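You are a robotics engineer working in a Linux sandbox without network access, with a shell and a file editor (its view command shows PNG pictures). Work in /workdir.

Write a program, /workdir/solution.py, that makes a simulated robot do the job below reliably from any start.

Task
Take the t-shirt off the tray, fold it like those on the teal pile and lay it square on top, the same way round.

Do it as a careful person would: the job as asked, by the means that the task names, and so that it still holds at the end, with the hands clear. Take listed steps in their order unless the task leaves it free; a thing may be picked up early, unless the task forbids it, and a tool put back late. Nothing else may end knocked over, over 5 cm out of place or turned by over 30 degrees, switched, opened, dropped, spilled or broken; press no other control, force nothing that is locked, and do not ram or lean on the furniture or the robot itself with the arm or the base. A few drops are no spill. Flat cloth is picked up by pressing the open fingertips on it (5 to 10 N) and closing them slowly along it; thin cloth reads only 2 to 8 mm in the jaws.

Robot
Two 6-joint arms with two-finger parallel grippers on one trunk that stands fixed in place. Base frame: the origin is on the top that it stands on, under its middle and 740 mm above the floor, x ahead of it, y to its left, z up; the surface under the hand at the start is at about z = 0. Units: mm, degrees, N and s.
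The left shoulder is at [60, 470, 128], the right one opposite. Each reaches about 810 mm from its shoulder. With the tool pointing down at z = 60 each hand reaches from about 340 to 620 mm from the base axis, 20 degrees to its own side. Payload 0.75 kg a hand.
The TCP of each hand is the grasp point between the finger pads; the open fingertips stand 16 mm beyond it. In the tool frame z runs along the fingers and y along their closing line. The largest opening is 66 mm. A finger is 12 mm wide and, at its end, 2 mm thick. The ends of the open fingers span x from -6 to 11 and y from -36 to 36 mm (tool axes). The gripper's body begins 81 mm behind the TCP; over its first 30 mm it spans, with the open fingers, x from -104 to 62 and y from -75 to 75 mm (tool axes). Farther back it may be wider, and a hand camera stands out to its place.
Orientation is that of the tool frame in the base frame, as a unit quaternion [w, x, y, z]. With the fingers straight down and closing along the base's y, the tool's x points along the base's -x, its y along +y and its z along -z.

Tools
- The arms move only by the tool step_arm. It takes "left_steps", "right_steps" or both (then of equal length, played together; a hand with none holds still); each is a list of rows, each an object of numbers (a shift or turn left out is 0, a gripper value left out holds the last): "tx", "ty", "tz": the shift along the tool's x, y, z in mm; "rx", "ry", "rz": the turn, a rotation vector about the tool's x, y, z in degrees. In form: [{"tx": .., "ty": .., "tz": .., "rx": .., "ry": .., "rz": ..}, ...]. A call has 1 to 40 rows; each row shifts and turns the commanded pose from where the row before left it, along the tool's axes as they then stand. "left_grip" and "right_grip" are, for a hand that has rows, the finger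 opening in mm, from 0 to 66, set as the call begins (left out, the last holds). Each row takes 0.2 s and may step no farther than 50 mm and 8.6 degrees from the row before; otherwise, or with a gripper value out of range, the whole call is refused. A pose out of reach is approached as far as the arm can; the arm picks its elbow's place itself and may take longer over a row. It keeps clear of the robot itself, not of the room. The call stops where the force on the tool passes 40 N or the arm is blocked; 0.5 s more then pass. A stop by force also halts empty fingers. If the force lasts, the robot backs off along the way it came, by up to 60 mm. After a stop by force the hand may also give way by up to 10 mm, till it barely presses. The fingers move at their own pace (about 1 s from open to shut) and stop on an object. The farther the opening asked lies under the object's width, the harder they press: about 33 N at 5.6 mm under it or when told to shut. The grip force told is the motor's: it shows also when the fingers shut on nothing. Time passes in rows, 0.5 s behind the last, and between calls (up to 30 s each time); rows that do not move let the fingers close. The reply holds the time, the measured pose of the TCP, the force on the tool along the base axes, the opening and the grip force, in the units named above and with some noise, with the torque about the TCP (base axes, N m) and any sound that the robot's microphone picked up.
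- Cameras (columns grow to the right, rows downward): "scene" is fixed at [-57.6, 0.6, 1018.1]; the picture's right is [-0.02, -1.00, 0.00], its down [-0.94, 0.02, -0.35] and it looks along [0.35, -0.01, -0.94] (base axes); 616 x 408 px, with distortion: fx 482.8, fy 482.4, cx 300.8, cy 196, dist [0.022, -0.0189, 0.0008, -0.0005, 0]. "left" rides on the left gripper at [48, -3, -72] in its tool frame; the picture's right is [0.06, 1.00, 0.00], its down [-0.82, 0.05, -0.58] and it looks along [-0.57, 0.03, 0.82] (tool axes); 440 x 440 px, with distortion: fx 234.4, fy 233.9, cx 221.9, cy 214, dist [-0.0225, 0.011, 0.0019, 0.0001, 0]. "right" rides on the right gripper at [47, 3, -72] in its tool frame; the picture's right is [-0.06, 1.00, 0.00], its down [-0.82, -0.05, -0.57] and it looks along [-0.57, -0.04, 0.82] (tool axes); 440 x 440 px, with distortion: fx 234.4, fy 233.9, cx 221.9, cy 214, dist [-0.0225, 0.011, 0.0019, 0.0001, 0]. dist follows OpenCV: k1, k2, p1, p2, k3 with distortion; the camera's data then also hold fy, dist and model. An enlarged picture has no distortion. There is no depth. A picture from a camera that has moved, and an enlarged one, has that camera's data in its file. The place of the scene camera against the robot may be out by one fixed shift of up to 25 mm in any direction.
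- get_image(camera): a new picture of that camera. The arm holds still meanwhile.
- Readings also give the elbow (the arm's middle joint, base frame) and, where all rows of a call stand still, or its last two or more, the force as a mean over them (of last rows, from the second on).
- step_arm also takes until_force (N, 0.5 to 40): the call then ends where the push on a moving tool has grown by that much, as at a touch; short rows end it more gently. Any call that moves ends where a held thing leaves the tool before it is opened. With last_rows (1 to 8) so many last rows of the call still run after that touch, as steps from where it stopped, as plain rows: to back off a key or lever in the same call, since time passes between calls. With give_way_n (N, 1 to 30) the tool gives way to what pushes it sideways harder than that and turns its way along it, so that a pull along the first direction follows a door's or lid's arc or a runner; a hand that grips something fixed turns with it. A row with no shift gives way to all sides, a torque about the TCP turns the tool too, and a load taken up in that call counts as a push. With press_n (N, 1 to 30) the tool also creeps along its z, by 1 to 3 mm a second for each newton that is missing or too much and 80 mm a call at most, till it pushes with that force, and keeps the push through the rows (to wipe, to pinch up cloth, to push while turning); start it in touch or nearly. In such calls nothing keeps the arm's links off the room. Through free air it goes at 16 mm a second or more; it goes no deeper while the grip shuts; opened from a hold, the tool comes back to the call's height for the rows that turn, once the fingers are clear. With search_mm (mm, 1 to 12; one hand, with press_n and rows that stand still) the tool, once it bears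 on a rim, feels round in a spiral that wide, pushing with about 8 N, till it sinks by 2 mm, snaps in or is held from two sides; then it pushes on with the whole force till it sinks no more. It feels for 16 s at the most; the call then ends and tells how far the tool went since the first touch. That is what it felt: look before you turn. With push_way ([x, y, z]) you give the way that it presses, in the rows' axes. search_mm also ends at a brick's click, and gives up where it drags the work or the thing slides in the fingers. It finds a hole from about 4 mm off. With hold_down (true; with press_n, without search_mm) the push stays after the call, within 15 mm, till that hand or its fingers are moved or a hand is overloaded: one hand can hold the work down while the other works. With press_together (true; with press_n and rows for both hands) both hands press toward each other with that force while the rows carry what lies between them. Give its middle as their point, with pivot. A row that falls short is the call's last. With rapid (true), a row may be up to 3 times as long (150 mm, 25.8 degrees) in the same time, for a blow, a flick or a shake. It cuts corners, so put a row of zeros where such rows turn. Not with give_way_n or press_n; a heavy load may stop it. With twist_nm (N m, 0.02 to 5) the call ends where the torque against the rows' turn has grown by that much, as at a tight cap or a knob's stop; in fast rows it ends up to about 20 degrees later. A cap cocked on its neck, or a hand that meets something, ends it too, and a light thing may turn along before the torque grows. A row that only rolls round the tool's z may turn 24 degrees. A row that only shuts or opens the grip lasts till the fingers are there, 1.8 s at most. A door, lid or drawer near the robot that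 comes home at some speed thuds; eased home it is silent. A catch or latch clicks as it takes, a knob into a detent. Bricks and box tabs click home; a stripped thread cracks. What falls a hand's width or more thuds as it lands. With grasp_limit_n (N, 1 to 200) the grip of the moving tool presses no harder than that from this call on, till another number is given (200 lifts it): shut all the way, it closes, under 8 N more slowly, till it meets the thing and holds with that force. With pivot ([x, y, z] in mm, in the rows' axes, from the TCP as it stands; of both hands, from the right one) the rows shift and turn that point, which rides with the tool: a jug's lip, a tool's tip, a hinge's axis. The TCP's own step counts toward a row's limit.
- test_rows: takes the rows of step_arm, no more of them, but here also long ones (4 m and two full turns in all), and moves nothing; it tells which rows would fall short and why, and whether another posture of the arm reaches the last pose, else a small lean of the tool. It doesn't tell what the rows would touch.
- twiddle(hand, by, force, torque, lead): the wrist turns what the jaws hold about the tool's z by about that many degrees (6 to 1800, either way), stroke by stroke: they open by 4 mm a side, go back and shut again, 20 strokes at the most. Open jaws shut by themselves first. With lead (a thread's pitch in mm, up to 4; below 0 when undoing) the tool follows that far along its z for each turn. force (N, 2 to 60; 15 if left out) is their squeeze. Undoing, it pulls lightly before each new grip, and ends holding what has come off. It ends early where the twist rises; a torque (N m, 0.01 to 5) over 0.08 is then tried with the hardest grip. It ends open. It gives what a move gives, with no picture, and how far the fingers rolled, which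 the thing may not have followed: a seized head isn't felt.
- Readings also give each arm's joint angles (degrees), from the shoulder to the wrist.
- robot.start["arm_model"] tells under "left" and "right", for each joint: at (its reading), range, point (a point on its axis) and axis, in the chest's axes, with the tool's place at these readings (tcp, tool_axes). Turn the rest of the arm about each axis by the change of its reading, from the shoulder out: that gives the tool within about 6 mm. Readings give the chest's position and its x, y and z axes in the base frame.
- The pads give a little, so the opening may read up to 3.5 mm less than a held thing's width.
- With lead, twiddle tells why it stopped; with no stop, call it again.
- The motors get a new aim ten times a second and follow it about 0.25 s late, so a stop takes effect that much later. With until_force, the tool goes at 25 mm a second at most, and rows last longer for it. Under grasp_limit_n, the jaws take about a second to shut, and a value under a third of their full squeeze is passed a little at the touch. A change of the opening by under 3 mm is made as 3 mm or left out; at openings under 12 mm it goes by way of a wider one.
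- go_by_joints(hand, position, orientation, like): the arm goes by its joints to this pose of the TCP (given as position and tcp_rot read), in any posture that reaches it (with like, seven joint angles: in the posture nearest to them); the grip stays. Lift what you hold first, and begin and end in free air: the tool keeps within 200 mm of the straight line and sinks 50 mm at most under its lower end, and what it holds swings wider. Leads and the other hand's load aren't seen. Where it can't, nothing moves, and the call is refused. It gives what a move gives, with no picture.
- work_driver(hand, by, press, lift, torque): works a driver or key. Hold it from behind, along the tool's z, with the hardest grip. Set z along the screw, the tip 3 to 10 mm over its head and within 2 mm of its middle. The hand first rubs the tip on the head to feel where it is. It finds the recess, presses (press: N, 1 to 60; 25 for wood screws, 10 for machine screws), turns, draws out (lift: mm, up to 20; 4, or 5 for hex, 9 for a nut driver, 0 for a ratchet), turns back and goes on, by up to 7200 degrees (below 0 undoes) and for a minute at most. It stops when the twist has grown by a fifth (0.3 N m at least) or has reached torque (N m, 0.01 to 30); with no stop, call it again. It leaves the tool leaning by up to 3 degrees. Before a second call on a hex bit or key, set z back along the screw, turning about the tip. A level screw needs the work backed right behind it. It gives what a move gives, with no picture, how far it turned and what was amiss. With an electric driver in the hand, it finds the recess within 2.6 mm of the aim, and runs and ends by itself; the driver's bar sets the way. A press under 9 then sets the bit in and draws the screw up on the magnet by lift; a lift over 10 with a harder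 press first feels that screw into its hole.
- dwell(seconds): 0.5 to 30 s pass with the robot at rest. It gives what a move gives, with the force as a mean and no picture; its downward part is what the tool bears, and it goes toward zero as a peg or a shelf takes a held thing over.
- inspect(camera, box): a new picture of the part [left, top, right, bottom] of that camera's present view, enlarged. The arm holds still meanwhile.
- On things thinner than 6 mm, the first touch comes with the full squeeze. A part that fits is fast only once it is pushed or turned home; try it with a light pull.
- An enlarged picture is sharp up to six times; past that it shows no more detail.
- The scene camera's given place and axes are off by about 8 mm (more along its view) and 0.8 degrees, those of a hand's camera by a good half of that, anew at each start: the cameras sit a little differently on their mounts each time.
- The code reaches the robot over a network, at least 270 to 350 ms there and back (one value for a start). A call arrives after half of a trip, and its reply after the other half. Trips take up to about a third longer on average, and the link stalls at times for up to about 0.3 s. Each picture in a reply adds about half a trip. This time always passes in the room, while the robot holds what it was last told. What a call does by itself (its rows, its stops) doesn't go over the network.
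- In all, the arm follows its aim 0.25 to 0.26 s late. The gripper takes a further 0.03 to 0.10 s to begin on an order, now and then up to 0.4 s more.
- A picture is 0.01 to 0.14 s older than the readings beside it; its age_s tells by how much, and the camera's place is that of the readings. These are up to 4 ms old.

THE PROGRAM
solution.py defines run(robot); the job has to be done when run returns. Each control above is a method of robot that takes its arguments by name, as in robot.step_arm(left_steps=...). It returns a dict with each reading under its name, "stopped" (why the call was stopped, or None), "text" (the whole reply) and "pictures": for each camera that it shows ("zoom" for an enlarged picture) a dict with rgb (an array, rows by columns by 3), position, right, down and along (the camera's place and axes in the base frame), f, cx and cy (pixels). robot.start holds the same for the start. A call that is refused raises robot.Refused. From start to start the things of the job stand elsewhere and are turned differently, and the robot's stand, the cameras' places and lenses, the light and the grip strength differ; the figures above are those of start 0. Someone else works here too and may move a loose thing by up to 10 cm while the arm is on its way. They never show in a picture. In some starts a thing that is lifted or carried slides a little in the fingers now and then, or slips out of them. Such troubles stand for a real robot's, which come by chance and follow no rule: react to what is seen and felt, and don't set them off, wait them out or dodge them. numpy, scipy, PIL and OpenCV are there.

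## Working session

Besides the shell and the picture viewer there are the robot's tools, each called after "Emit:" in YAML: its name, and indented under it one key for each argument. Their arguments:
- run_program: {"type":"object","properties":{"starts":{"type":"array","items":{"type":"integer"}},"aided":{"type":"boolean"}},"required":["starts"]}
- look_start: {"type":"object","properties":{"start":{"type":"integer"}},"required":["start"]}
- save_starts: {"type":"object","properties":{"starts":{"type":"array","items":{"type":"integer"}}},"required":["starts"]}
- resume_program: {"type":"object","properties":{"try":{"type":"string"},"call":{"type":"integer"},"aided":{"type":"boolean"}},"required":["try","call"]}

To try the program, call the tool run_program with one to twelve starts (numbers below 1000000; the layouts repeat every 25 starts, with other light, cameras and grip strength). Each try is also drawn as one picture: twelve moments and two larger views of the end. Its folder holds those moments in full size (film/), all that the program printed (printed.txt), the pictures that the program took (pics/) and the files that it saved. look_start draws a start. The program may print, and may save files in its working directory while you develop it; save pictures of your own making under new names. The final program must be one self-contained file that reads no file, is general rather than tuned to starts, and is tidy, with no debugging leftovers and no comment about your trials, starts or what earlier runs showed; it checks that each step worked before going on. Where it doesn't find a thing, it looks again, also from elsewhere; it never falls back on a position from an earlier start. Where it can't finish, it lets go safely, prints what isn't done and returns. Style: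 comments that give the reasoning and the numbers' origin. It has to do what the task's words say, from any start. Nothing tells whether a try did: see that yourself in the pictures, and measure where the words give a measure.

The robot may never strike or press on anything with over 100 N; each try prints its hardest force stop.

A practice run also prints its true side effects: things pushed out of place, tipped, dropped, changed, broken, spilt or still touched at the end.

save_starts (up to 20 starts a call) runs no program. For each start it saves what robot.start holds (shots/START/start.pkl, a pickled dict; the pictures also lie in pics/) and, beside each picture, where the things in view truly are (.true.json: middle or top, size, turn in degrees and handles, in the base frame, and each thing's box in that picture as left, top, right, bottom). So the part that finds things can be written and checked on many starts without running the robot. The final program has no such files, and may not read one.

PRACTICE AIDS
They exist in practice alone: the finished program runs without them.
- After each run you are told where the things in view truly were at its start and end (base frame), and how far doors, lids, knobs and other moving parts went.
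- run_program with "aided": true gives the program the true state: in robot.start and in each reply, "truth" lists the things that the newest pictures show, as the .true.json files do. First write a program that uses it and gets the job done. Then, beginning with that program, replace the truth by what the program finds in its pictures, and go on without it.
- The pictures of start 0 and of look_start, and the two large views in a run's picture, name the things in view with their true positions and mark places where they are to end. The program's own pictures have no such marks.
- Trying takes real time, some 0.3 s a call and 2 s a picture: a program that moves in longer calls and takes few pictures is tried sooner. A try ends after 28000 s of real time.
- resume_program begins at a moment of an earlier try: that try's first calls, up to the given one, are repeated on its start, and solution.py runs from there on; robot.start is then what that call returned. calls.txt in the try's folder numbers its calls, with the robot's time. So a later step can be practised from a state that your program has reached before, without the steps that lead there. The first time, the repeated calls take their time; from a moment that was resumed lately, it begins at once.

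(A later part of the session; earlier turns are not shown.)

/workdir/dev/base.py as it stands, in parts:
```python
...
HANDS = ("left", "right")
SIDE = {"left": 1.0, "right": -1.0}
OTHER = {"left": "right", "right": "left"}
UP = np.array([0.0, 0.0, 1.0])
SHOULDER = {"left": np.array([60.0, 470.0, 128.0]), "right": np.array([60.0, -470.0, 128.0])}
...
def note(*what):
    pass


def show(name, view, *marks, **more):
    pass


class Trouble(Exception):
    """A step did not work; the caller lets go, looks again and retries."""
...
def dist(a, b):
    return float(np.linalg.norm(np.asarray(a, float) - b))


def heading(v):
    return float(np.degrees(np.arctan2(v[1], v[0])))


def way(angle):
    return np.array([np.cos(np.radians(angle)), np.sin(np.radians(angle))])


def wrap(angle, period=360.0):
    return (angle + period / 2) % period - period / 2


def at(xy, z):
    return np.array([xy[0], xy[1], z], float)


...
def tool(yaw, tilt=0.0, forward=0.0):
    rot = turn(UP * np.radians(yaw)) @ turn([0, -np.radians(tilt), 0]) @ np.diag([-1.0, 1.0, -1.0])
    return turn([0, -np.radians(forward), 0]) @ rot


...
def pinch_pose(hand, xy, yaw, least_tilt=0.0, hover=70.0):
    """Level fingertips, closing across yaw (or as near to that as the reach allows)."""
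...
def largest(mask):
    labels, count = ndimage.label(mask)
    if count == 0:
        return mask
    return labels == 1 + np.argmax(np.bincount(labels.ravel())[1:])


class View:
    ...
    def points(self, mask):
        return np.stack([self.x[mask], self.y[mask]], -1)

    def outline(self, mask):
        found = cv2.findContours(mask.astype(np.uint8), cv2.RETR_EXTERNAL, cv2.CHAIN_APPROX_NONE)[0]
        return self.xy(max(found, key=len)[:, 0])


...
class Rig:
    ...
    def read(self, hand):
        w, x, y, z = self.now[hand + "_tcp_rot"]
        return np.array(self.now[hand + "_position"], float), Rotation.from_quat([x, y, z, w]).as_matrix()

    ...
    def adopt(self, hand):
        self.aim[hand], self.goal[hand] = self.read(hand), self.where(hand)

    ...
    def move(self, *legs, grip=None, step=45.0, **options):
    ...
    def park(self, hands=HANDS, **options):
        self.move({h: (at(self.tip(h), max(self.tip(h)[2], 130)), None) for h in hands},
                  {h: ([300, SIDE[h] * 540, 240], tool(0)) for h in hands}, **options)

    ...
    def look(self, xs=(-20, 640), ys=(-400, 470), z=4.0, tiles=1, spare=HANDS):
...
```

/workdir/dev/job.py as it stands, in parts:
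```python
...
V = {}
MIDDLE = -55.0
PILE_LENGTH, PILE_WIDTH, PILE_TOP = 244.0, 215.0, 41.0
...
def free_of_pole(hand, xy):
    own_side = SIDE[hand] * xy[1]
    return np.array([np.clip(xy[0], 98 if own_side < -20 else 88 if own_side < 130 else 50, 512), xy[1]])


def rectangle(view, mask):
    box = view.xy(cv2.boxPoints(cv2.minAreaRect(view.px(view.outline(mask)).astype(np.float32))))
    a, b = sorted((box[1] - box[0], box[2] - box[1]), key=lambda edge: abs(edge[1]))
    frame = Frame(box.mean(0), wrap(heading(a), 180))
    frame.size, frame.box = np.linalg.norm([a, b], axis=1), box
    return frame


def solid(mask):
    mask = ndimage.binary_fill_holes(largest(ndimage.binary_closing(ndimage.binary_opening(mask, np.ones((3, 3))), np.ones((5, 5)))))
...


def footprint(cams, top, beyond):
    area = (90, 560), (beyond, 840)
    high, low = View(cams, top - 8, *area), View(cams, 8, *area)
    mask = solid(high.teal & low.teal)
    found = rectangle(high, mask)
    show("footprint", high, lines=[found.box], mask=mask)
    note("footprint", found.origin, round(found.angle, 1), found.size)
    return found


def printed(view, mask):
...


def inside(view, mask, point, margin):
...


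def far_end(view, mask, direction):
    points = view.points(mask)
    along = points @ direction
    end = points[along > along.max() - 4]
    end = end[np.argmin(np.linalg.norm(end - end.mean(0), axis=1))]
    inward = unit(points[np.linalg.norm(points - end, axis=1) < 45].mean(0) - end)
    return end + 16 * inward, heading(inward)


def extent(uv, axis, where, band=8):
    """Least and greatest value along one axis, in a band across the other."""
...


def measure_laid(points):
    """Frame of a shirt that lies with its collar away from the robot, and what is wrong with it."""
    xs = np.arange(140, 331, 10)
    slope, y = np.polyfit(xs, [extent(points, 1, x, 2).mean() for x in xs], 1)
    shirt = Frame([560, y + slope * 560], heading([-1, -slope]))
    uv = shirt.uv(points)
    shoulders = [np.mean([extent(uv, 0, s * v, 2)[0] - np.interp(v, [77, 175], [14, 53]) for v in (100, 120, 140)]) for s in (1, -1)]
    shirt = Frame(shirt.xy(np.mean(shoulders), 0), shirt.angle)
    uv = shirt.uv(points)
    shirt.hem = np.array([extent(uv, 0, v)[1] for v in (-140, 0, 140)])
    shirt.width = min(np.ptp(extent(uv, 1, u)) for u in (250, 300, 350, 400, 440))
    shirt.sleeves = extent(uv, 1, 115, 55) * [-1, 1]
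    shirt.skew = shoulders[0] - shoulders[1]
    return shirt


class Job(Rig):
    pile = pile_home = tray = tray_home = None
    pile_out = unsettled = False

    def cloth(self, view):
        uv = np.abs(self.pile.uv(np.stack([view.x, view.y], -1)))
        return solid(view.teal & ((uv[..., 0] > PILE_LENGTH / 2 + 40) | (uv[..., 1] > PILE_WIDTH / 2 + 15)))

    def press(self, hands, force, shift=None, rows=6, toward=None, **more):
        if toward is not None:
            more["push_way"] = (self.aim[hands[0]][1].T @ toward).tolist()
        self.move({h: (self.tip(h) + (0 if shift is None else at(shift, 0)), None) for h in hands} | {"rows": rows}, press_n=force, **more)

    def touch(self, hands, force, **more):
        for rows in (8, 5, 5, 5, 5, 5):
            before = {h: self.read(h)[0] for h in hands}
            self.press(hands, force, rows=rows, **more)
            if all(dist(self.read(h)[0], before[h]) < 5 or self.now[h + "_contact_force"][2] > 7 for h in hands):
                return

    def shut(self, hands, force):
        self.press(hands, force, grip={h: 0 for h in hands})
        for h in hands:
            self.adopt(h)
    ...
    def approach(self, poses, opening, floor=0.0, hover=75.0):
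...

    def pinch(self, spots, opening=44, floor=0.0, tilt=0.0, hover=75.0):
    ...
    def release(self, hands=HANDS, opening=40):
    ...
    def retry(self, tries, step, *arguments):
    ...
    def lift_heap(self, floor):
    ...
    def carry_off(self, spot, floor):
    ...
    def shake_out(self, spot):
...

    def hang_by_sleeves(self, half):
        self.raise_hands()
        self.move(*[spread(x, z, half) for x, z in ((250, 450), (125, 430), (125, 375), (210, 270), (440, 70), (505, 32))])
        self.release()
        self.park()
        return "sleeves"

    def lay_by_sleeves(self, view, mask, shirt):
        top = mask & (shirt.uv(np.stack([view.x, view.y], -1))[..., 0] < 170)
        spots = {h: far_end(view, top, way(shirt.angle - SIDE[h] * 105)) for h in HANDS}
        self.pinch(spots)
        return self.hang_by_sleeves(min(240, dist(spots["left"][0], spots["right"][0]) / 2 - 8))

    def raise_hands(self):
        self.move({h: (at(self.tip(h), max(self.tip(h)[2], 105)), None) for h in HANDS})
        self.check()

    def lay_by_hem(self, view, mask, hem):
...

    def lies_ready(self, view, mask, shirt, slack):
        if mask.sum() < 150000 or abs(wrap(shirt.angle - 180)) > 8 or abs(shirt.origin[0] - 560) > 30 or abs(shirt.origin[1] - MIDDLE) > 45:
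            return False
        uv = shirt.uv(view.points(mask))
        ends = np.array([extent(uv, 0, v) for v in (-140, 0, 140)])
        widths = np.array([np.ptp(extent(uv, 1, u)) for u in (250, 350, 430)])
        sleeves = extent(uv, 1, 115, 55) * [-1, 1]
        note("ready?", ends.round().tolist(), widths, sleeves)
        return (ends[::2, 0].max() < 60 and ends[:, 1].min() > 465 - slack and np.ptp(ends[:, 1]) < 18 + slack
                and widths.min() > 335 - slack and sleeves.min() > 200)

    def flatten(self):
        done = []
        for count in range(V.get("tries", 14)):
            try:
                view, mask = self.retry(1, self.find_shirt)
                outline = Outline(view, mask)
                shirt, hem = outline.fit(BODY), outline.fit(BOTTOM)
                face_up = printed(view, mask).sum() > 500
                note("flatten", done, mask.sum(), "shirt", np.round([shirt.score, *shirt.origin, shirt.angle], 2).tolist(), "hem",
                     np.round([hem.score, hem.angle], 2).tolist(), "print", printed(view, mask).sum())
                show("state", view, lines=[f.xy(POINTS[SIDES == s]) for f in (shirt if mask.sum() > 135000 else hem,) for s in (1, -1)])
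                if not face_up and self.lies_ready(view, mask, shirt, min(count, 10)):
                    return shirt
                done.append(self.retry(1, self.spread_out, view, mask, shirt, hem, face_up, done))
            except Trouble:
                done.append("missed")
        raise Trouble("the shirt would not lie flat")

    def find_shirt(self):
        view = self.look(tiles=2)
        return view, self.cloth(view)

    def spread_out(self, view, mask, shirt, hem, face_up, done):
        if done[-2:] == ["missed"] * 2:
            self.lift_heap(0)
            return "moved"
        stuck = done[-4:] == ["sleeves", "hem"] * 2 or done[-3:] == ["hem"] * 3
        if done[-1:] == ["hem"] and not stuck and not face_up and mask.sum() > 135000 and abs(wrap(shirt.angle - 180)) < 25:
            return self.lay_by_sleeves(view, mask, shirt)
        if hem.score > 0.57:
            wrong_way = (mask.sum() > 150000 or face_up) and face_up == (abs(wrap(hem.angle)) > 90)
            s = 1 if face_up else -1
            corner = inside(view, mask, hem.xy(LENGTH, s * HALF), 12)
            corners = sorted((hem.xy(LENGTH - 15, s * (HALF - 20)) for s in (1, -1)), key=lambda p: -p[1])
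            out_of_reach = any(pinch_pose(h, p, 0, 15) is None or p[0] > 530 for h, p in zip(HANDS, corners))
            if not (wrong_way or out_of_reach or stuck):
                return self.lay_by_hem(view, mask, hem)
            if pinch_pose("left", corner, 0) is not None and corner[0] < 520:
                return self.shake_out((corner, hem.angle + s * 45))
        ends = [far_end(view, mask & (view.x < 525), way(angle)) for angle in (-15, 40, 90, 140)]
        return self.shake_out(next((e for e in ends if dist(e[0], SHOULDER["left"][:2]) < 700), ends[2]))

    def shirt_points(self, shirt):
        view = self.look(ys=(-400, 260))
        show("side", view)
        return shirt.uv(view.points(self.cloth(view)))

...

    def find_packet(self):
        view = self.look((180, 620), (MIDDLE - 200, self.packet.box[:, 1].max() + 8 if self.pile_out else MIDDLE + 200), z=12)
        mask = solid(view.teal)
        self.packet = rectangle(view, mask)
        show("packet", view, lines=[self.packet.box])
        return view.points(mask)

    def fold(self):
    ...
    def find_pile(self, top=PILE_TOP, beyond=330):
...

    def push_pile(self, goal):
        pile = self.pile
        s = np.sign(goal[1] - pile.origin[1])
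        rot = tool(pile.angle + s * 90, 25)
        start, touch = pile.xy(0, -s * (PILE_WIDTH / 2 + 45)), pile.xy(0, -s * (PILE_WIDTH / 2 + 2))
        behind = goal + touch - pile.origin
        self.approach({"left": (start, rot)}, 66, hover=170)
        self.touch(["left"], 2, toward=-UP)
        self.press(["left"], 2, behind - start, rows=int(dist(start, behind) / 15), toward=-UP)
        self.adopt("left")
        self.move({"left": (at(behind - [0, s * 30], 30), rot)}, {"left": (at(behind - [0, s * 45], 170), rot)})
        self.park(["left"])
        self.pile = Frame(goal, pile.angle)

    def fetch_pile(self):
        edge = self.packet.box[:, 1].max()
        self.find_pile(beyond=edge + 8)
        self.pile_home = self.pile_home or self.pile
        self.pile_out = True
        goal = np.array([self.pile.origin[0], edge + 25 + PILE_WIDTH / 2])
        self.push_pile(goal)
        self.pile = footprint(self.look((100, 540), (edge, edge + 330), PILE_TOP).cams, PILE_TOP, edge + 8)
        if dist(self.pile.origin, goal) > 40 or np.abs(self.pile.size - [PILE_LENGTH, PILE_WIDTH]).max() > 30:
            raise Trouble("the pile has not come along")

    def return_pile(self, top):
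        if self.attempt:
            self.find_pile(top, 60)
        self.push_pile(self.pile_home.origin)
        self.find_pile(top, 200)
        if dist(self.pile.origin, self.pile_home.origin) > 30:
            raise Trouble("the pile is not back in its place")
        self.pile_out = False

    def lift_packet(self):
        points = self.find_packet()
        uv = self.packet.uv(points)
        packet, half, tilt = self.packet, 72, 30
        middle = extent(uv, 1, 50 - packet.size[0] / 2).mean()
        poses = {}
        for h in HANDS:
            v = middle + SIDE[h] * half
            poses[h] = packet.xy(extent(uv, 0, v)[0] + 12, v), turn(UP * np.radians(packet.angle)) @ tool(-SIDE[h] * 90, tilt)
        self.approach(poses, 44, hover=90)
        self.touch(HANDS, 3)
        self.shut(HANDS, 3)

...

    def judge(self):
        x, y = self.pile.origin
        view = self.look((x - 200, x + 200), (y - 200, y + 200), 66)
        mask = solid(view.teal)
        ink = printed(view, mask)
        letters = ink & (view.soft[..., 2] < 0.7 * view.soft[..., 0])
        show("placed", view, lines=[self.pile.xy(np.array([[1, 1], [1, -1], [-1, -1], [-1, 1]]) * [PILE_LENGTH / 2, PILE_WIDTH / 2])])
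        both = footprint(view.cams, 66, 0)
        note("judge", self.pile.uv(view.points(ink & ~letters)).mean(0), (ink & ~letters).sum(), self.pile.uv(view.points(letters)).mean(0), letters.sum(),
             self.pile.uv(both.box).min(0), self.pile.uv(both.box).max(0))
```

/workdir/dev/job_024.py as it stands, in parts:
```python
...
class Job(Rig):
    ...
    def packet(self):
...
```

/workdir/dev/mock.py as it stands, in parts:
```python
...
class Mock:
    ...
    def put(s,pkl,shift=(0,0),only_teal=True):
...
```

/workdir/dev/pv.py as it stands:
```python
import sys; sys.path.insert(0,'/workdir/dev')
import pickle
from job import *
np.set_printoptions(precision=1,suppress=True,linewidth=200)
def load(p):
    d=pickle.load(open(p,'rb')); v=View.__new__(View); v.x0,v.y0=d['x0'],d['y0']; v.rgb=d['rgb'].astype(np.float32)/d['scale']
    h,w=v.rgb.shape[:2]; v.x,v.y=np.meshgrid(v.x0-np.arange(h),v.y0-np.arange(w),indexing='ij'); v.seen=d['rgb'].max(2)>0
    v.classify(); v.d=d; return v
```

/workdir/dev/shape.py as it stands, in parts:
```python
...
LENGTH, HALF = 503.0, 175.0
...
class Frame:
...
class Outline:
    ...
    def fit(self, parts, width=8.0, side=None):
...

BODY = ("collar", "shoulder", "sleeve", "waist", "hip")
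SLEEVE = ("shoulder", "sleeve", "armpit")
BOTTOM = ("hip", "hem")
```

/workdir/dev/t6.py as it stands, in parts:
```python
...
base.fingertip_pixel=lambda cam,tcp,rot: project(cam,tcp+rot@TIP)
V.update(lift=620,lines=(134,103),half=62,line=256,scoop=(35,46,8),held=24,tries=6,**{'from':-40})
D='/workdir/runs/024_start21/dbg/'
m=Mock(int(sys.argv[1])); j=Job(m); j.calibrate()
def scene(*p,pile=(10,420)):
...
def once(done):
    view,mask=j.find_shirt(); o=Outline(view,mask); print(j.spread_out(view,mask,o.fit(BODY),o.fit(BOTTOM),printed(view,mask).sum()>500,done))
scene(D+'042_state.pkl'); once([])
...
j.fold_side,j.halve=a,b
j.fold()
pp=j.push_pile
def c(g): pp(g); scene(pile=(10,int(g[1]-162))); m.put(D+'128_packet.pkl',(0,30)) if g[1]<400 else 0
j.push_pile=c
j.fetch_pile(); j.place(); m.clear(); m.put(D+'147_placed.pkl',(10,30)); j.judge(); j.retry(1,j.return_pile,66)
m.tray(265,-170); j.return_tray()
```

View /workdir/v.png

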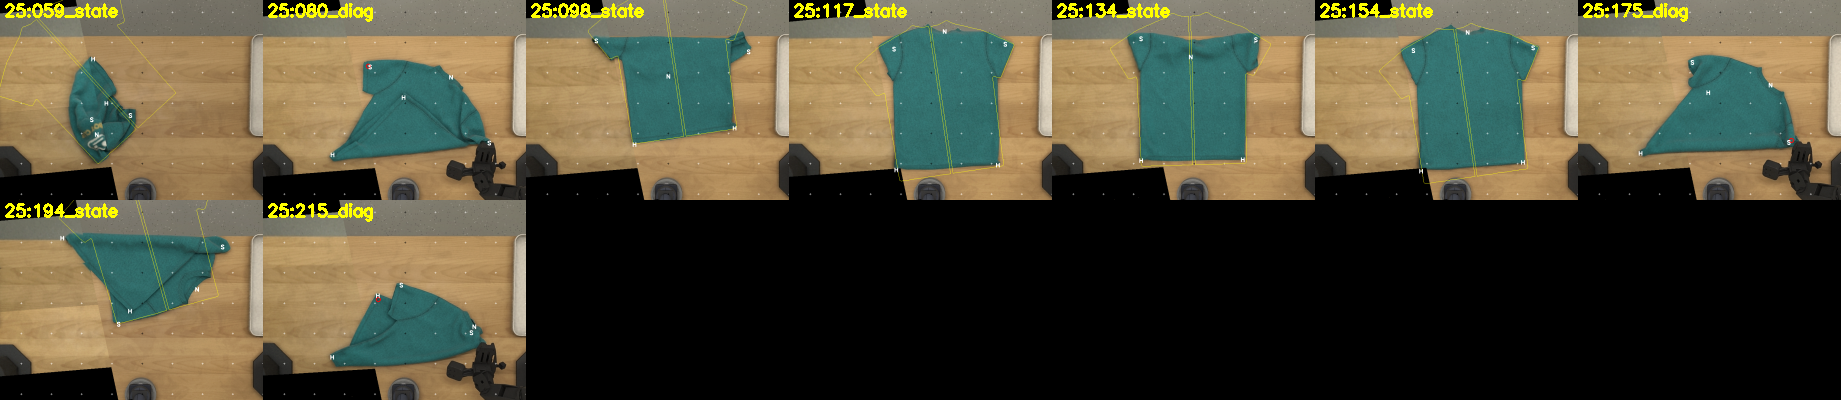

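```bash
cd /workdir; cp dev/job.py dev/job_030.py; python3 - <<'E'
s=open('dev/job.py').read()
def cut(s,a,b,new):
    i=s.index(a); j=s.index(b) if b else len(s); return s[:i]+new+s[j:]
s=cut(s,'def measure_laid(','class Job(Rig):','''def measure_laid(points):
    """Frame of a shirt that lies with its collar away from the robot, with the measures that tell how flat it is."""
    xs = np.arange(140, 331, 10)
    slope, y = np.polyfit(xs, [extent(points, 1, x, 2).mean() for x in xs], 1)
    shirt = Frame([560, y + slope * 560], heading([-1, -slope]))
    uv = shirt.uv(points)
    shoulders = [np.mean([extent(uv, 0, s * v, 2)[0] - np.interp(v, [77, 175], [14, 53]) for v in (100, 120, 140)]) for s in (1, -1)]
    shirt = Frame(shirt.xy(np.mean(shoulders), 0), shirt.angle)
    uv = shirt.uv(points)
    shirt.hem = np.array([extent(uv, 0, v)[1] for v in (-140, 0, 140)])
    shirt.width = min(np.ptp(extent(uv, 1, u)) for u in (250, 300, 350, 400, 440))
    shirt.sleeve = min(extent(uv, 1, 115, 55) * [-1, 1])
    shirt.skew = abs(shoulders[0] - shoulders[1])
    note("laid", shirt.origin, round(shirt.angle, 1), shirt.hem, round(shirt.width), round(shirt.sleeve), round(shirt.skew))
    return shirt


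def ready_to_fold(shirt, slack):
    in_place = abs(wrap(shirt.angle - 180)) < 5 and abs(shirt.origin[0] - 557) < 18 and abs(shirt.origin[1] - MIDDLE) < 35
    return (in_place and shirt.hem.min() > 465 - slack and np.ptp(shirt.hem) < 16 + slack
            and shirt.width > 338 - slack and shirt.sleeve > 205 - slack and shirt.skew < 12 + slack)


def find_print(view, frame):
    """Middle of the white logo and slant of the yellow lettering, in the given frame."""
    ink = printed(view, solid(view.teal))
    ink &= np.all(np.abs(frame.uv(np.stack([view.x, view.y], -1))) < [PILE_LENGTH / 2 + 15, PILE_WIDTH / 2], -1)
    logo = largest(ndimage.binary_closing(ink & (view.soft[..., 2] > 0.7 * view.soft[..., 0]), iterations=2))
    if logo.sum() < 1000:
        raise Trouble("the print does not show")
    uv = frame.uv(view.points(logo))
    head = uv[uv[:, 0] > uv[:, 0].max() - 50]
    (_, _), size, slant = cv2.minAreaRect(head.astype(np.float32))
    middle = uv.mean(0)
    note("print", middle, logo.sum(), np.ptp(uv, axis=0), round(wrap(slant, 90), 1))
    return middle, wrap(slant, 90)


''')
s=cut(s,'''        points = view.points(mask)
        ends = {h: far_end''','    def hang_by_sleeves(','''        points = view.points(mask)
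        loose = mask & (view.x > points[:, 0].max() - 130) & (np.abs(view.y) < 170)
        ends = {h: far_end(view, loose, way(SIDE[h] * 42)) for h in HANDS}
        hand = min(HANDS, key=lambda h: np.sum(np.linalg.norm(points - ends[h][0] + 16 * way(ends[h][1]), axis=1) < 50)
                   + 1e4 * (ends[h][0][0] < points[:, 0].max() - 80))
        return hand, ends[hand], "sleeves"

''')
s=cut(s,'    def lay_by_sleeves(','    def raise_hands(','''    def lay_by_sleeves(self, view, mask):
        spots = {h: far_end(view, mask & (view.x > 380), way(SIDE[h] * 75)) for h in HANDS}
        self.pinch(spots)
        return self.hang_by_sleeves(min(240, dist(spots["left"][0], spots["right"][0]) / 2 - 8))

''')
s=cut(s,'    def lies_ready(','    def shirt_points(','''    def flatten(self):
        done = []
        for count in range(V.get("tries", 16)):
            try:
                view, mask = self.retry(1, self.find_shirt)
                face_up = printed(view, mask).sum() > 500
                note("flatten", done, mask.sum(), "print", printed(view, mask).sum())
                show("state", view)
                shirt = measure_laid(view.points(mask)) if done[-1:] == ["hem"] and mask.sum() > 135000 and not face_up else None
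                if shirt and ready_to_fold(shirt, max(count - 4, 0)):
                    return shirt
                done.append(self.retry(1, self.spread_out, view, mask, shirt, face_up, done))
            except Trouble:
                done.append("missed")
        raise Trouble("the shirt would not lie flat")

    def find_shirt(self):
        view = self.look(tiles=2)
        return view, self.cloth(view)

    def spread_out(self, view, mask, shirt, face_up, done):
        if done[-2:] == ["missed"] * 2:
            self.lift_heap(0)
            return "moved"
        stuck = done[-4:] == ["sleeves", "hem"] * 2 or done[-3:] == ["hem"] * 3 or (shirt and shirt.sleeve < 200)
        if shirt and not stuck:
            return self.lay_by_sleeves(view, mask)
        hem = Outline(view, mask).fit(BOTTOM)
        note("hem fit", round(hem.score, 2), round(hem.angle))
        if hem.score > 0.57:
            wrong_way = (mask.sum() > 150000 or face_up) and face_up == (abs(wrap(hem.angle)) > 90)
            s = 1 if face_up else -1
            corner = inside(view, mask, hem.xy(LENGTH, s * HALF), 12)
            corners = sorted((hem.xy(LENGTH - 15, s * (HALF - 20)) for s in (1, -1)), key=lambda p: -p[1])
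            out_of_reach = any(pinch_pose(h, p, 0, 15) is None or p[0] > 530 for h, p in zip(HANDS, corners))
            if not (wrong_way or out_of_reach or stuck):
                return self.lay_by_hem(view, mask, hem)
            if pinch_pose("left", corner, 0) is not None and corner[0] < 520:
                return self.shake_out((corner, hem.angle + s * 45))
        ends = [far_end(view, mask & (view.x < 525), way(angle)) for angle in (-15, 40, 90, 140)]
        return self.shake_out(next((e for e in ends if dist(e[0], SHOULDER["left"][:2]) < 700), ends[2]))

''')
s=cut(s,'    def shirt_points(','    def find_packet(','''    def shirt_points(self, shirt, spare=HANDS):
        view = self.look(ys=(-400, 260), spare=spare)
        show("side", view)
        return shirt.uv(view.points(self.cloth(view)))

    def fold_side(self, own, shirt):
        s, cross, deeper = SIDE[own], OTHER[own], 10 * self.attempt
        uv = self.shirt_points(shirt) * [1, -s]
        sleeve = uv[(uv[:, 0] > 60) & (uv[:, 0] < 170)]
        tip = sleeve[sleeve[:, 1] > sleeve[:, 1].max() - 20 - deeper].mean(0)
        end = extent(uv, 0, 140, 15)[1]
        held = {own: tip, cross: np.array([end - 26 - deeper, extent(uv, 1, end - 25)[1] - 10 - deeper / 2])}
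        if tip[1] < 175 or held[cross][1] < 135:
            raise Trouble("the side of the shirt does not lie open")
        line = {own: 143, cross: 118}
        note("side", own, held)
        self.pinch({own: (shirt.xy(held[own] * [1, -s]), shirt.angle + 90), cross: (shirt.xy(held[cross] * [1, -s]), s * 115)}, opening=34, tilt=30)
        floor = {h: min(self.tip(h)[2], 12) for h in HANDS}

        def arc(share, beyond=(0, 0)):
            leg = {}
            for (h, (u, v)), more in zip(held.items(), beyond):
                radius = v - line[h]
                xy = free_of_pole(h, shirt.xy(u, -s * (line[h] + radius * np.cos(np.pi * share) - more)))
                z = floor[h] + 10 + 14 * share + 0.75 * radius * np.sin(np.pi * share)
                leg[h] = at(xy, z), tool(-s * 90, 30 * (1 - share)) if h == own else tool(s * (115 + 15 * share), 30)
            return leg

        self.move(*[arc(share) for share in np.linspace(0, 1, 7)[1:]], step=25)
        uv = self.shirt_points(shirt, spare=()) * [1, -s]
        us = np.arange(170, 331, 20)
        edges = np.array([extent(uv, 1, u, 3) for u in us])
        wanted = np.interp(us, [170, 330], V["wanted"])
        excess = edges[:, 1] - wanted if own == HANDS[0] else np.ptp(edges, axis=1) - 2 * wanted
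        more = np.clip(2 * np.polyval(np.polyfit(us, excess, 1), [held[own][0], 420]), 0, [50, 40])
        note("excess", excess.round(), more)
        self.move(arc(1, more), step=15)
        self.release(opening=30)
        self.move({own: arc(1, more + 45)[own]}, step=15)
        self.park()

    def halve(self, shirt):
        deeper = 10 * self.attempt
        uv = self.shirt_points(shirt)
        edges = np.array([extent(uv, 1, u) for u in (60, 150, 250, 350, 440)])
        widths = np.ptp(edges, axis=1)
        note("strip", edges.round().tolist(), widths)
        if V.get("strict") and not (192 < widths[:3].max() < 228 and 150 < widths.min() and widths[3:].max() < 222):
            raise Trouble("the sides are not folded straight")
        at_top, at_hem, half = edges[0].mean(), edges[-1].mean(), widths[-1] / 2 - V["half"]
        spots = {h: free_of_pole(h, shirt.xy(extent(uv, 0, at_hem - SIDE[h] * half)[1] - 16 - deeper, at_hem - SIDE[h] * half)) for h in HANDS}
        held = {h: shirt.uv(xy)[0] for h, xy in spots.items()}
        note("hem", held)
        self.pinch({h: (xy, shirt.angle + 90) for h, xy in spots.items()}, opening=36, tilt=33)
        floor = {h: min(self.tip(h)[2], 12) for h in HANDS}

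        def arc(share, beyond=0.0, up=0.0):
            leg = {}
            for h in HANDS:
                radius = held[h] - V["line"]
                xy = shirt.xy(V["line"] + radius * np.cos(np.pi * share) - beyond,
                              at_hem + (at_top - at_hem) * share - SIDE[h] * (half + V["taut"] * min(2 * share, 1)))
                leg[h] = at(xy, floor[h] + 10 + up + 12 * share + 0.8 * radius * np.sin(np.pi * share)), tool(shirt.angle + SIDE[h] * 90, 33)
            return leg

        self.move(*[arc(share) for share in np.linspace(0, 1, 9)[1:]], step=30)
        self.release(opening=30)
        self.move(arc(1, 35, 0), arc(1, 40, 60), step=15)
        self.park()

''')
s=cut(s,'    def push_pile(','    def lift_packet(','''    def push_pile(self, goal):
        pile = self.pile
        s = np.sign(goal.origin[1] - pile.origin[1])
        rot = tool(goal.angle + s * 90 + (5 if s > 0 else 0), 25)
        start, behind = pile.xy(0, -s * (PILE_WIDTH / 2 + 45)), goal.xy(0, -s * (PILE_WIDTH / 2 + 2))
        self.approach({"left": (start, rot)}, 66, hover=170)
        self.touch(["left"], 2, toward=-UP)
        self.press(["left"], 2, behind - start, rows=int(dist(start, behind) / 15), toward=-UP)
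        self.adopt("left")
        self.move({"left": (at(behind - [0, s * 30], 30), rot)}, {"left": (at(behind - [0, s * 45], 170), rot)})
        self.park(["left"])
        self.pile = goal

    def fetch_pile(self):
        edge = self.packet.box[:, 1].max()
        self.find_pile(beyond=edge + 8)
        self.pile_home = self.pile_home or self.pile
        self.pile_out = True
        goal = Frame([self.pile_home.origin[0], edge + 25 + PILE_WIDTH / 2], 0)
        self.push_pile(goal)
        view = self.look((100, 540), (edge + 8, edge + 330), PILE_TOP)
        self.pile = footprint(view.cams, PILE_TOP, edge + 8)
        if dist(self.pile.origin, goal.origin) > 40 or np.abs(self.pile.size - [PILE_LENGTH, PILE_WIDTH]).max() > 30:
            raise Trouble("the pile has not come along")
        self.sample = find_print(view, self.pile)

    def clear_pile(self):
        for _ in range(4):
            view = self.look()
            u, v = np.moveaxis(self.pile.uv(np.stack([view.x, view.y], -1)), 2, 0)
            loose = ndimage.binary_opening(view.teal & ((np.abs(u) > PILE_LENGTH / 2 + 30) | (np.abs(v) > PILE_WIDTH / 2 + 20)), iterations=3)
            in_the_way = loose & (v > -PILE_WIDTH / 2 - 70)
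            note("clear", loose.sum(), in_the_way.sum())
            show("clear", view, mask=loose)
            if loose.sum() > 15000 and in_the_way.sum() < 500:
                return
            if loose.sum() > 8000:
                self.carry_off(inside(view, largest(loose), self.pile.xy(0, -PILE_WIDTH / 2 - 80), 20), 0)
            else:
                self.carry_off(self.pile.xy(0, 0), PILE_TOP + 15)
        raise Trouble("the shirt does not come off the pile")

    def return_pile(self, top):
        if self.attempt:
            self.find_pile(top, 60)
        self.push_pile(self.pile_home)
        self.find_pile(top, 300)
        if dist(self.pile.origin, self.pile_home.origin) > 30:
            raise Trouble("the pile is not back in its place")
        self.pile_out = False

''')
s=cut(s,'    def judge(',None,'''    def judge(self):
        x, y = self.pile.origin
        view = self.look((x - 200, x + 200), (y - 200, y + 200), 62)
        show("placed", view, lines=[self.pile.xy(np.array([[1, 1], [1, -1], [-1, -1], [-1, 1]]) * [PILE_LENGTH / 2, PILE_WIDTH / 2])])
        logo, slant = find_print(view, self.pile)
        both = footprint(view.cams, 66, 0)
        uv = self.pile.uv(self.view_points) if 0 else self.pile.uv(both.points)
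        note("judge", logo - self.sample[0], round(slant - self.sample[1], 1), uv.min(0), uv.max(0))
''').replace("self.pile.uv(self.view_points) if 0 else ","")
s=s.replace('''    found = rectangle(high, mask)
''','''    found = rectangle(high, mask)
    found.points = high.outline(mask)
''')
open('dev/job.py','w').write(s)
s=open('dev/shape.py').read()
s=s.replace('''BODY = ("collar", "shoulder", "sleeve", "waist", "hip")
''','')
open('dev/shape.py','w').write(s)
s=open('dev/t6.py').read()
s=s.replace("o=Outline(view,mask); print(j.spread_out(view,mask,o.fit(BODY),o.fit(BOTTOM),printed","print(j.spread_out(view,mask,measure_laid(view.points(mask)) if done else None,printed")
s=s.replace("lines=(134,103),half=62","wanted=(103,98),half=16,taut=5")
s=s.replace("j.fold()\n","j.flatten=lambda: measure_laid((lambda v,m:v.points(m))(*j.find_shirt()))\nj.fold()\n")
s=s.replace("def c(g): pp(g); scene(pile=(10,int(g[1]-162))); m.put(D+'128_packet.pkl',(0,30)) if g[1]<400 else 0","def c(g): pp(g); scene(pile=(10,int(g.origin[1]-162))); m.put(D+'128_packet.pkl',(0,30)) if g.origin[1]<400 else 0")
s=s.replace("j.judge();","j.judge(); co=j.carry_off; j.carry_off=lambda *a:(co(*a),m.put(D+'025_heap.pkl')); j.clear_pile();")
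open('dev/t6.py','w').write(s)
E
cd dev; time python3 t6.py 21 2>&1 | tail -8; grep -v '\]    ' /tmp/mock_start21/log.txt | grep -v aligned | cut -c1-170 | tail -24
python3 - <<'E'
from pv import *
import glob,job,base
job.note=print
np.set_printoptions(precision=1,suppress=True)
for f in sorted(glob.glob('/workdir/runs/030*/dbg/*placed.pkl')+glob.glob('/workdir/runs/025*/dbg/*placed.pkl')):
    v=load(f); t=[t for t in v.d['truth'] if t['name']=='teal t-shirt'][0]; p=[t for t in v.d['truth'] if 'folded' in t['name']][0]
    fr=Frame(p['centre'][:2],p['yaw']-90); print(f[15:26],'N',fr.uv(t['neck'][:2]),end=' '); job.find_print(v,fr)
E
```

```text
    j.fetch_pile(); j.place(); m.clear(); m.put(D+'147_placed.pkl',(10,30)); j.judge(); co=j.carry_off; j.carry_off=lambda *a:(co(*a),m.put(D+'025_heap.pkl')); j.clear_pile(); j.retry(1,j.return_pile,66)
    ~~~~~~~~~~~~^^
  File "/workdir/dev/job.py", line 515, in fetch_pile
    self.sample = find_print(view, self.pile)
                  ~~~~~~~~~~^^^^^^^^^^^^^^^^^
  File "/workdir/dev/job.py", line 105, in find_print
    raise Trouble("the print does not show")
base.Trouble: the print does not show
[79 55s 13r] diag right diagonal
[86 61s 14r] corner 1.5 2.3
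[86 61s 14r] grip? 0.53 0.86 True
[86 61s 14r] diag right diagonal
[93 67s 15r] corner 1.5 2.3
[93 67s 15r] grip? 0.53 0.86 True
[93 67s 15r] diag right diagonal
[110 82s 17r] corner 2.2 0.1
[110 82s 17r] grip? 0.59 0.79 True
[110 82s 17r] diag right hem
[131 101s 19r] grip? 0.38 0.81 False
[131 101s 19r] diag left sleeves
[141 109s 21r] hem fit 0.92 -175
[151 117s 22r] laid [561.8 -47.5] -179.8 [491.2 487.8 480.4] 351 224 0
[160 124s 23r] laid [561.8 -47.5] -179.8 [491.2 487.8 480.4] 351 224 0
[161 124s 23r] side left {'left': array([ 95.7, 211.4]), 'right': array([465.2, 168.6])}
[166 128s 24r] excess [92. 83. 74. 74. 75. 76. 77. 76. 78.] [50. 40.]
[171 132s 24r] side right {'right': array([ 98.9, 220. ]), 'left': array([454.4, 165.5])}
[176 136s 25r] excess [183. 166. 148. 149. 150. 151. 153. 153. 156.] [50. 40.]
[181 140s 25r] strip [[-70.0, 115.0], [-86.0, 102.0], [-106.0, 94.0], [-119.0, 82.0], [-117.0, 58.0]] [185.1 188.1 200.1 201.1 175.1]
[181 140s 25r] hem {'left': np.float64(469.3784768000675), 'right': np.float64(471.949730546304)}
[189 147s 26r] packet [413.4 -50.9] -2.8 [248.4 207.9] fill 0.87 fold [265. 272. 274.] edges [[-69.0, 111.0], [-84.0, 107.0], [-100.0, 104.0]]
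[197 151s 34r] footprint [309.1 585.9] 0.7 [219.1 202.1]
[203 156s 34r] footprint [309.7 187.7] 1.1 [223.8 204.7]
25_start1/d N [-114.2   12. ] print [17.5  3.9] 2076 [74.8 73.5] -1.3
25_start13/ N [-82.4 -10.1] print [58.3 -9. ] 2018 [73.  72.3] -0.5
25_start18/ N [-104.    22.8] print [28.1 12.4] 1870 [72.  71.5] -5.7
25_start28/ N [-86.9   4. ] print [53.6 -0.1] 2235 [74.1 73.3] 0.0
30_start10/ N [-107.4   19.8] print [27.7  1.1] 2526 [75.7 76.2] -4.4
30_start11/ N [-119.   13.] print [ 9.5 15.1] 2354 [74. 70.] 0.0
30_start2/d N [-90.7  11.2] print [41.5  9.7] 2255 [69.8 75.2] -2.0
30_start5/d N [-89. -13.] print [53.8 -8.6] 1750 [70. 71.] 2.3
30_start82/ N [-101.   19.] print [34.8 12.7] 1244 [73. 72.] -6.1
30_start9/d N [-94.   56.6] print [34.3 29.7] 2072 [78.3 75.4] -1.0
real	0m35.345s
user	0m34.670s
sys	0m1.187s
```

```bash
cd /workdir; python3 - <<'E'
s=open('dev/job.py').read()
def cut(s,a,b,new):
    i=s.index(a); j=s.index(b) if b else len(s); return s[:i]+new+s[j:]
s=cut(s,'def find_print(','class Job(Rig):','''def find_print(view, frame):
    """Points of the logo and of the line of lettering beyond it, in the given frame."""
    ink = printed(view, solid(view.teal))
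    head = largest(ndimage.binary_dilation(ink, iterations=3) & (view.soft[..., 2] > 0.7 * view.soft[..., 0]))
    if np.sum(ink & head) < 1000:
        raise Trouble("the print does not show")
    uv = frame.uv(view.points(ink))
    near = np.abs(uv - frame.uv(view.points(ink & head)).mean(0)) < [55, 48]
    yellow = view.soft[ink][:, 2] < 0.7 * view.soft[ink][:, 0]
    return frame.uv(view.points(ink & head)), uv[yellow]


''')
open('dev/job.py','w').write(s)
E
cd dev; python3 - <<'E'
from pv import *
import glob,job,base
np.set_printoptions(precision=1,suppress=True)
fs=sorted(glob.glob('/workdir/runs/030*/dbg/*placed.pkl')+glob.glob('/workdir/runs/025*/dbg/*placed.pkl'))
fs+=[sorted(glob.glob(f'/workdir/runs/030_start{k}/dbg/*footprint.pkl'))[2] for k in (2,5,9,10,11,82)]
ims=[]
for f in fs:
    v=load(f); t=[t for t in v.d['truth'] if t['name']=='teal t-shirt'][0]; p=[t for t in v.d['truth'] if 'folded' in t['name']][0]
    fr=Frame(p['centre'][:2],p['yaw']-90); lo,le=job.find_print(v,fr)
    sl=np.degrees(np.arctan(-np.polyfit(le[:,1],le[:,0],1)[0])) if len(le)>50 else np.nan
    print(f[15:26],'N',fr.uv(t['neck'][:2]),lo.mean(0),len(lo),np.ptp(lo,axis=0),le.mean(0) if len(le) else '',len(le),round(sl,1),'collar v',round(lo.mean(0)[1]-140*np.tan(np.radians(sl))))
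    im=v.rgb.astype(np.uint8).copy()
    for pts,c in((lo,(255,0,0)),(le,(0,0,255))):
        q=v.px(fr.xy(pts)).round().astype(int); im[q[:,1],q[:,0]]=c
    c=v.px(fr.origin).astype(int); ims.append(cv2.getRectSubPix(im,(230,290),(float(c[0]),float(c[1]))))
cv2.imwrite('/workdir/v1.png',np.vstack([np.hstack(ims[:8]),np.hstack(ims[8:])])[...,::-1])
E
```

```text
25_start1/d N [-114.2   12. ] [16.4  6. ] 2192 [74.8 73.5] [73.  -3.8] 651 -2.5 collar v 12
25_start13/ N [-82.4 -10.1] [57.7 -6.8] 2160 [73.  72.3] [113.2   4.3] 592 -1.3 collar v -4
25_start18/ N [-104.    22.8] [27.2 14.3] 1956 [72.  71.5] [81.6  1.6] 689 -3.5 collar v 23
25_start28/ N [-86.9   4. ] [52.7  1.6] 2346 [74.1 73.3] [104.8  -1.8] 915 -0.1 collar v 2
30_start10/ N [-107.4   19.8] [27.5  1.1] 2452 [75.7 76.2] [ 81.9 -11.2] 873 -6.8 collar v 18
30_start11/ N [-119.   13.] [ 8.8 15.2] 2215 [74. 70.] [65.  10.1] 797 -0.9 collar v 17
30_start2/d N [-90.7  11.2] [40.8  9.9] 2133 [69.8 75.2] [95.9  2.4] 906 -3.8 collar v 19
30_start5/d N [-89. -13.] [52.8 -6.5] 1922 [70. 71.] [100.4  -5.7] 715 2.8 collar v -13
30_start82/ N [-101.   19.] [35.4 10.7] 1578 [73. 72.] [88.2  1.9] 546 -2.8 collar v 18
30_start9/d N [-94.   56.6] [33.7 31.8] 2196 [78.3 75.4] [85.1 12.2] 645 -14.1 collar v 67
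30_start2/d N [ 187.4 -250.7] [45.1 -1. ] 2477 [79.5 73.9] [103.    2.4] 733 -1.0 collar v 1
30_start5/d N [ 210. -246.] [44.8 -6.4] 2238 [79. 72.] [102.6  -2.5] 677 -2.5 collar v 0
30_start9/d N [ 194.5 -257.4] [41.5 -3.2] 2424 [79.7 73.2] [99.7  8.5] 441 -2.1 collar v 2
30_start10/ N [ 198.6 -244.1] [44.5 -6.9] 2960 [81.  74.4] [102.7  -6.9] 809 -2.0 collar v -2
30_start11/ N [ 221. -264.] [43.7 -4.7] 2587 [80. 73.] [101.4   2.1] 618 -1.1 collar v -2
30_start82/ N [ 215. -266.] [44.1  2. ] 2020 [85. 75.] [103.4  19.8] 349 -2.3 collar v 8
```

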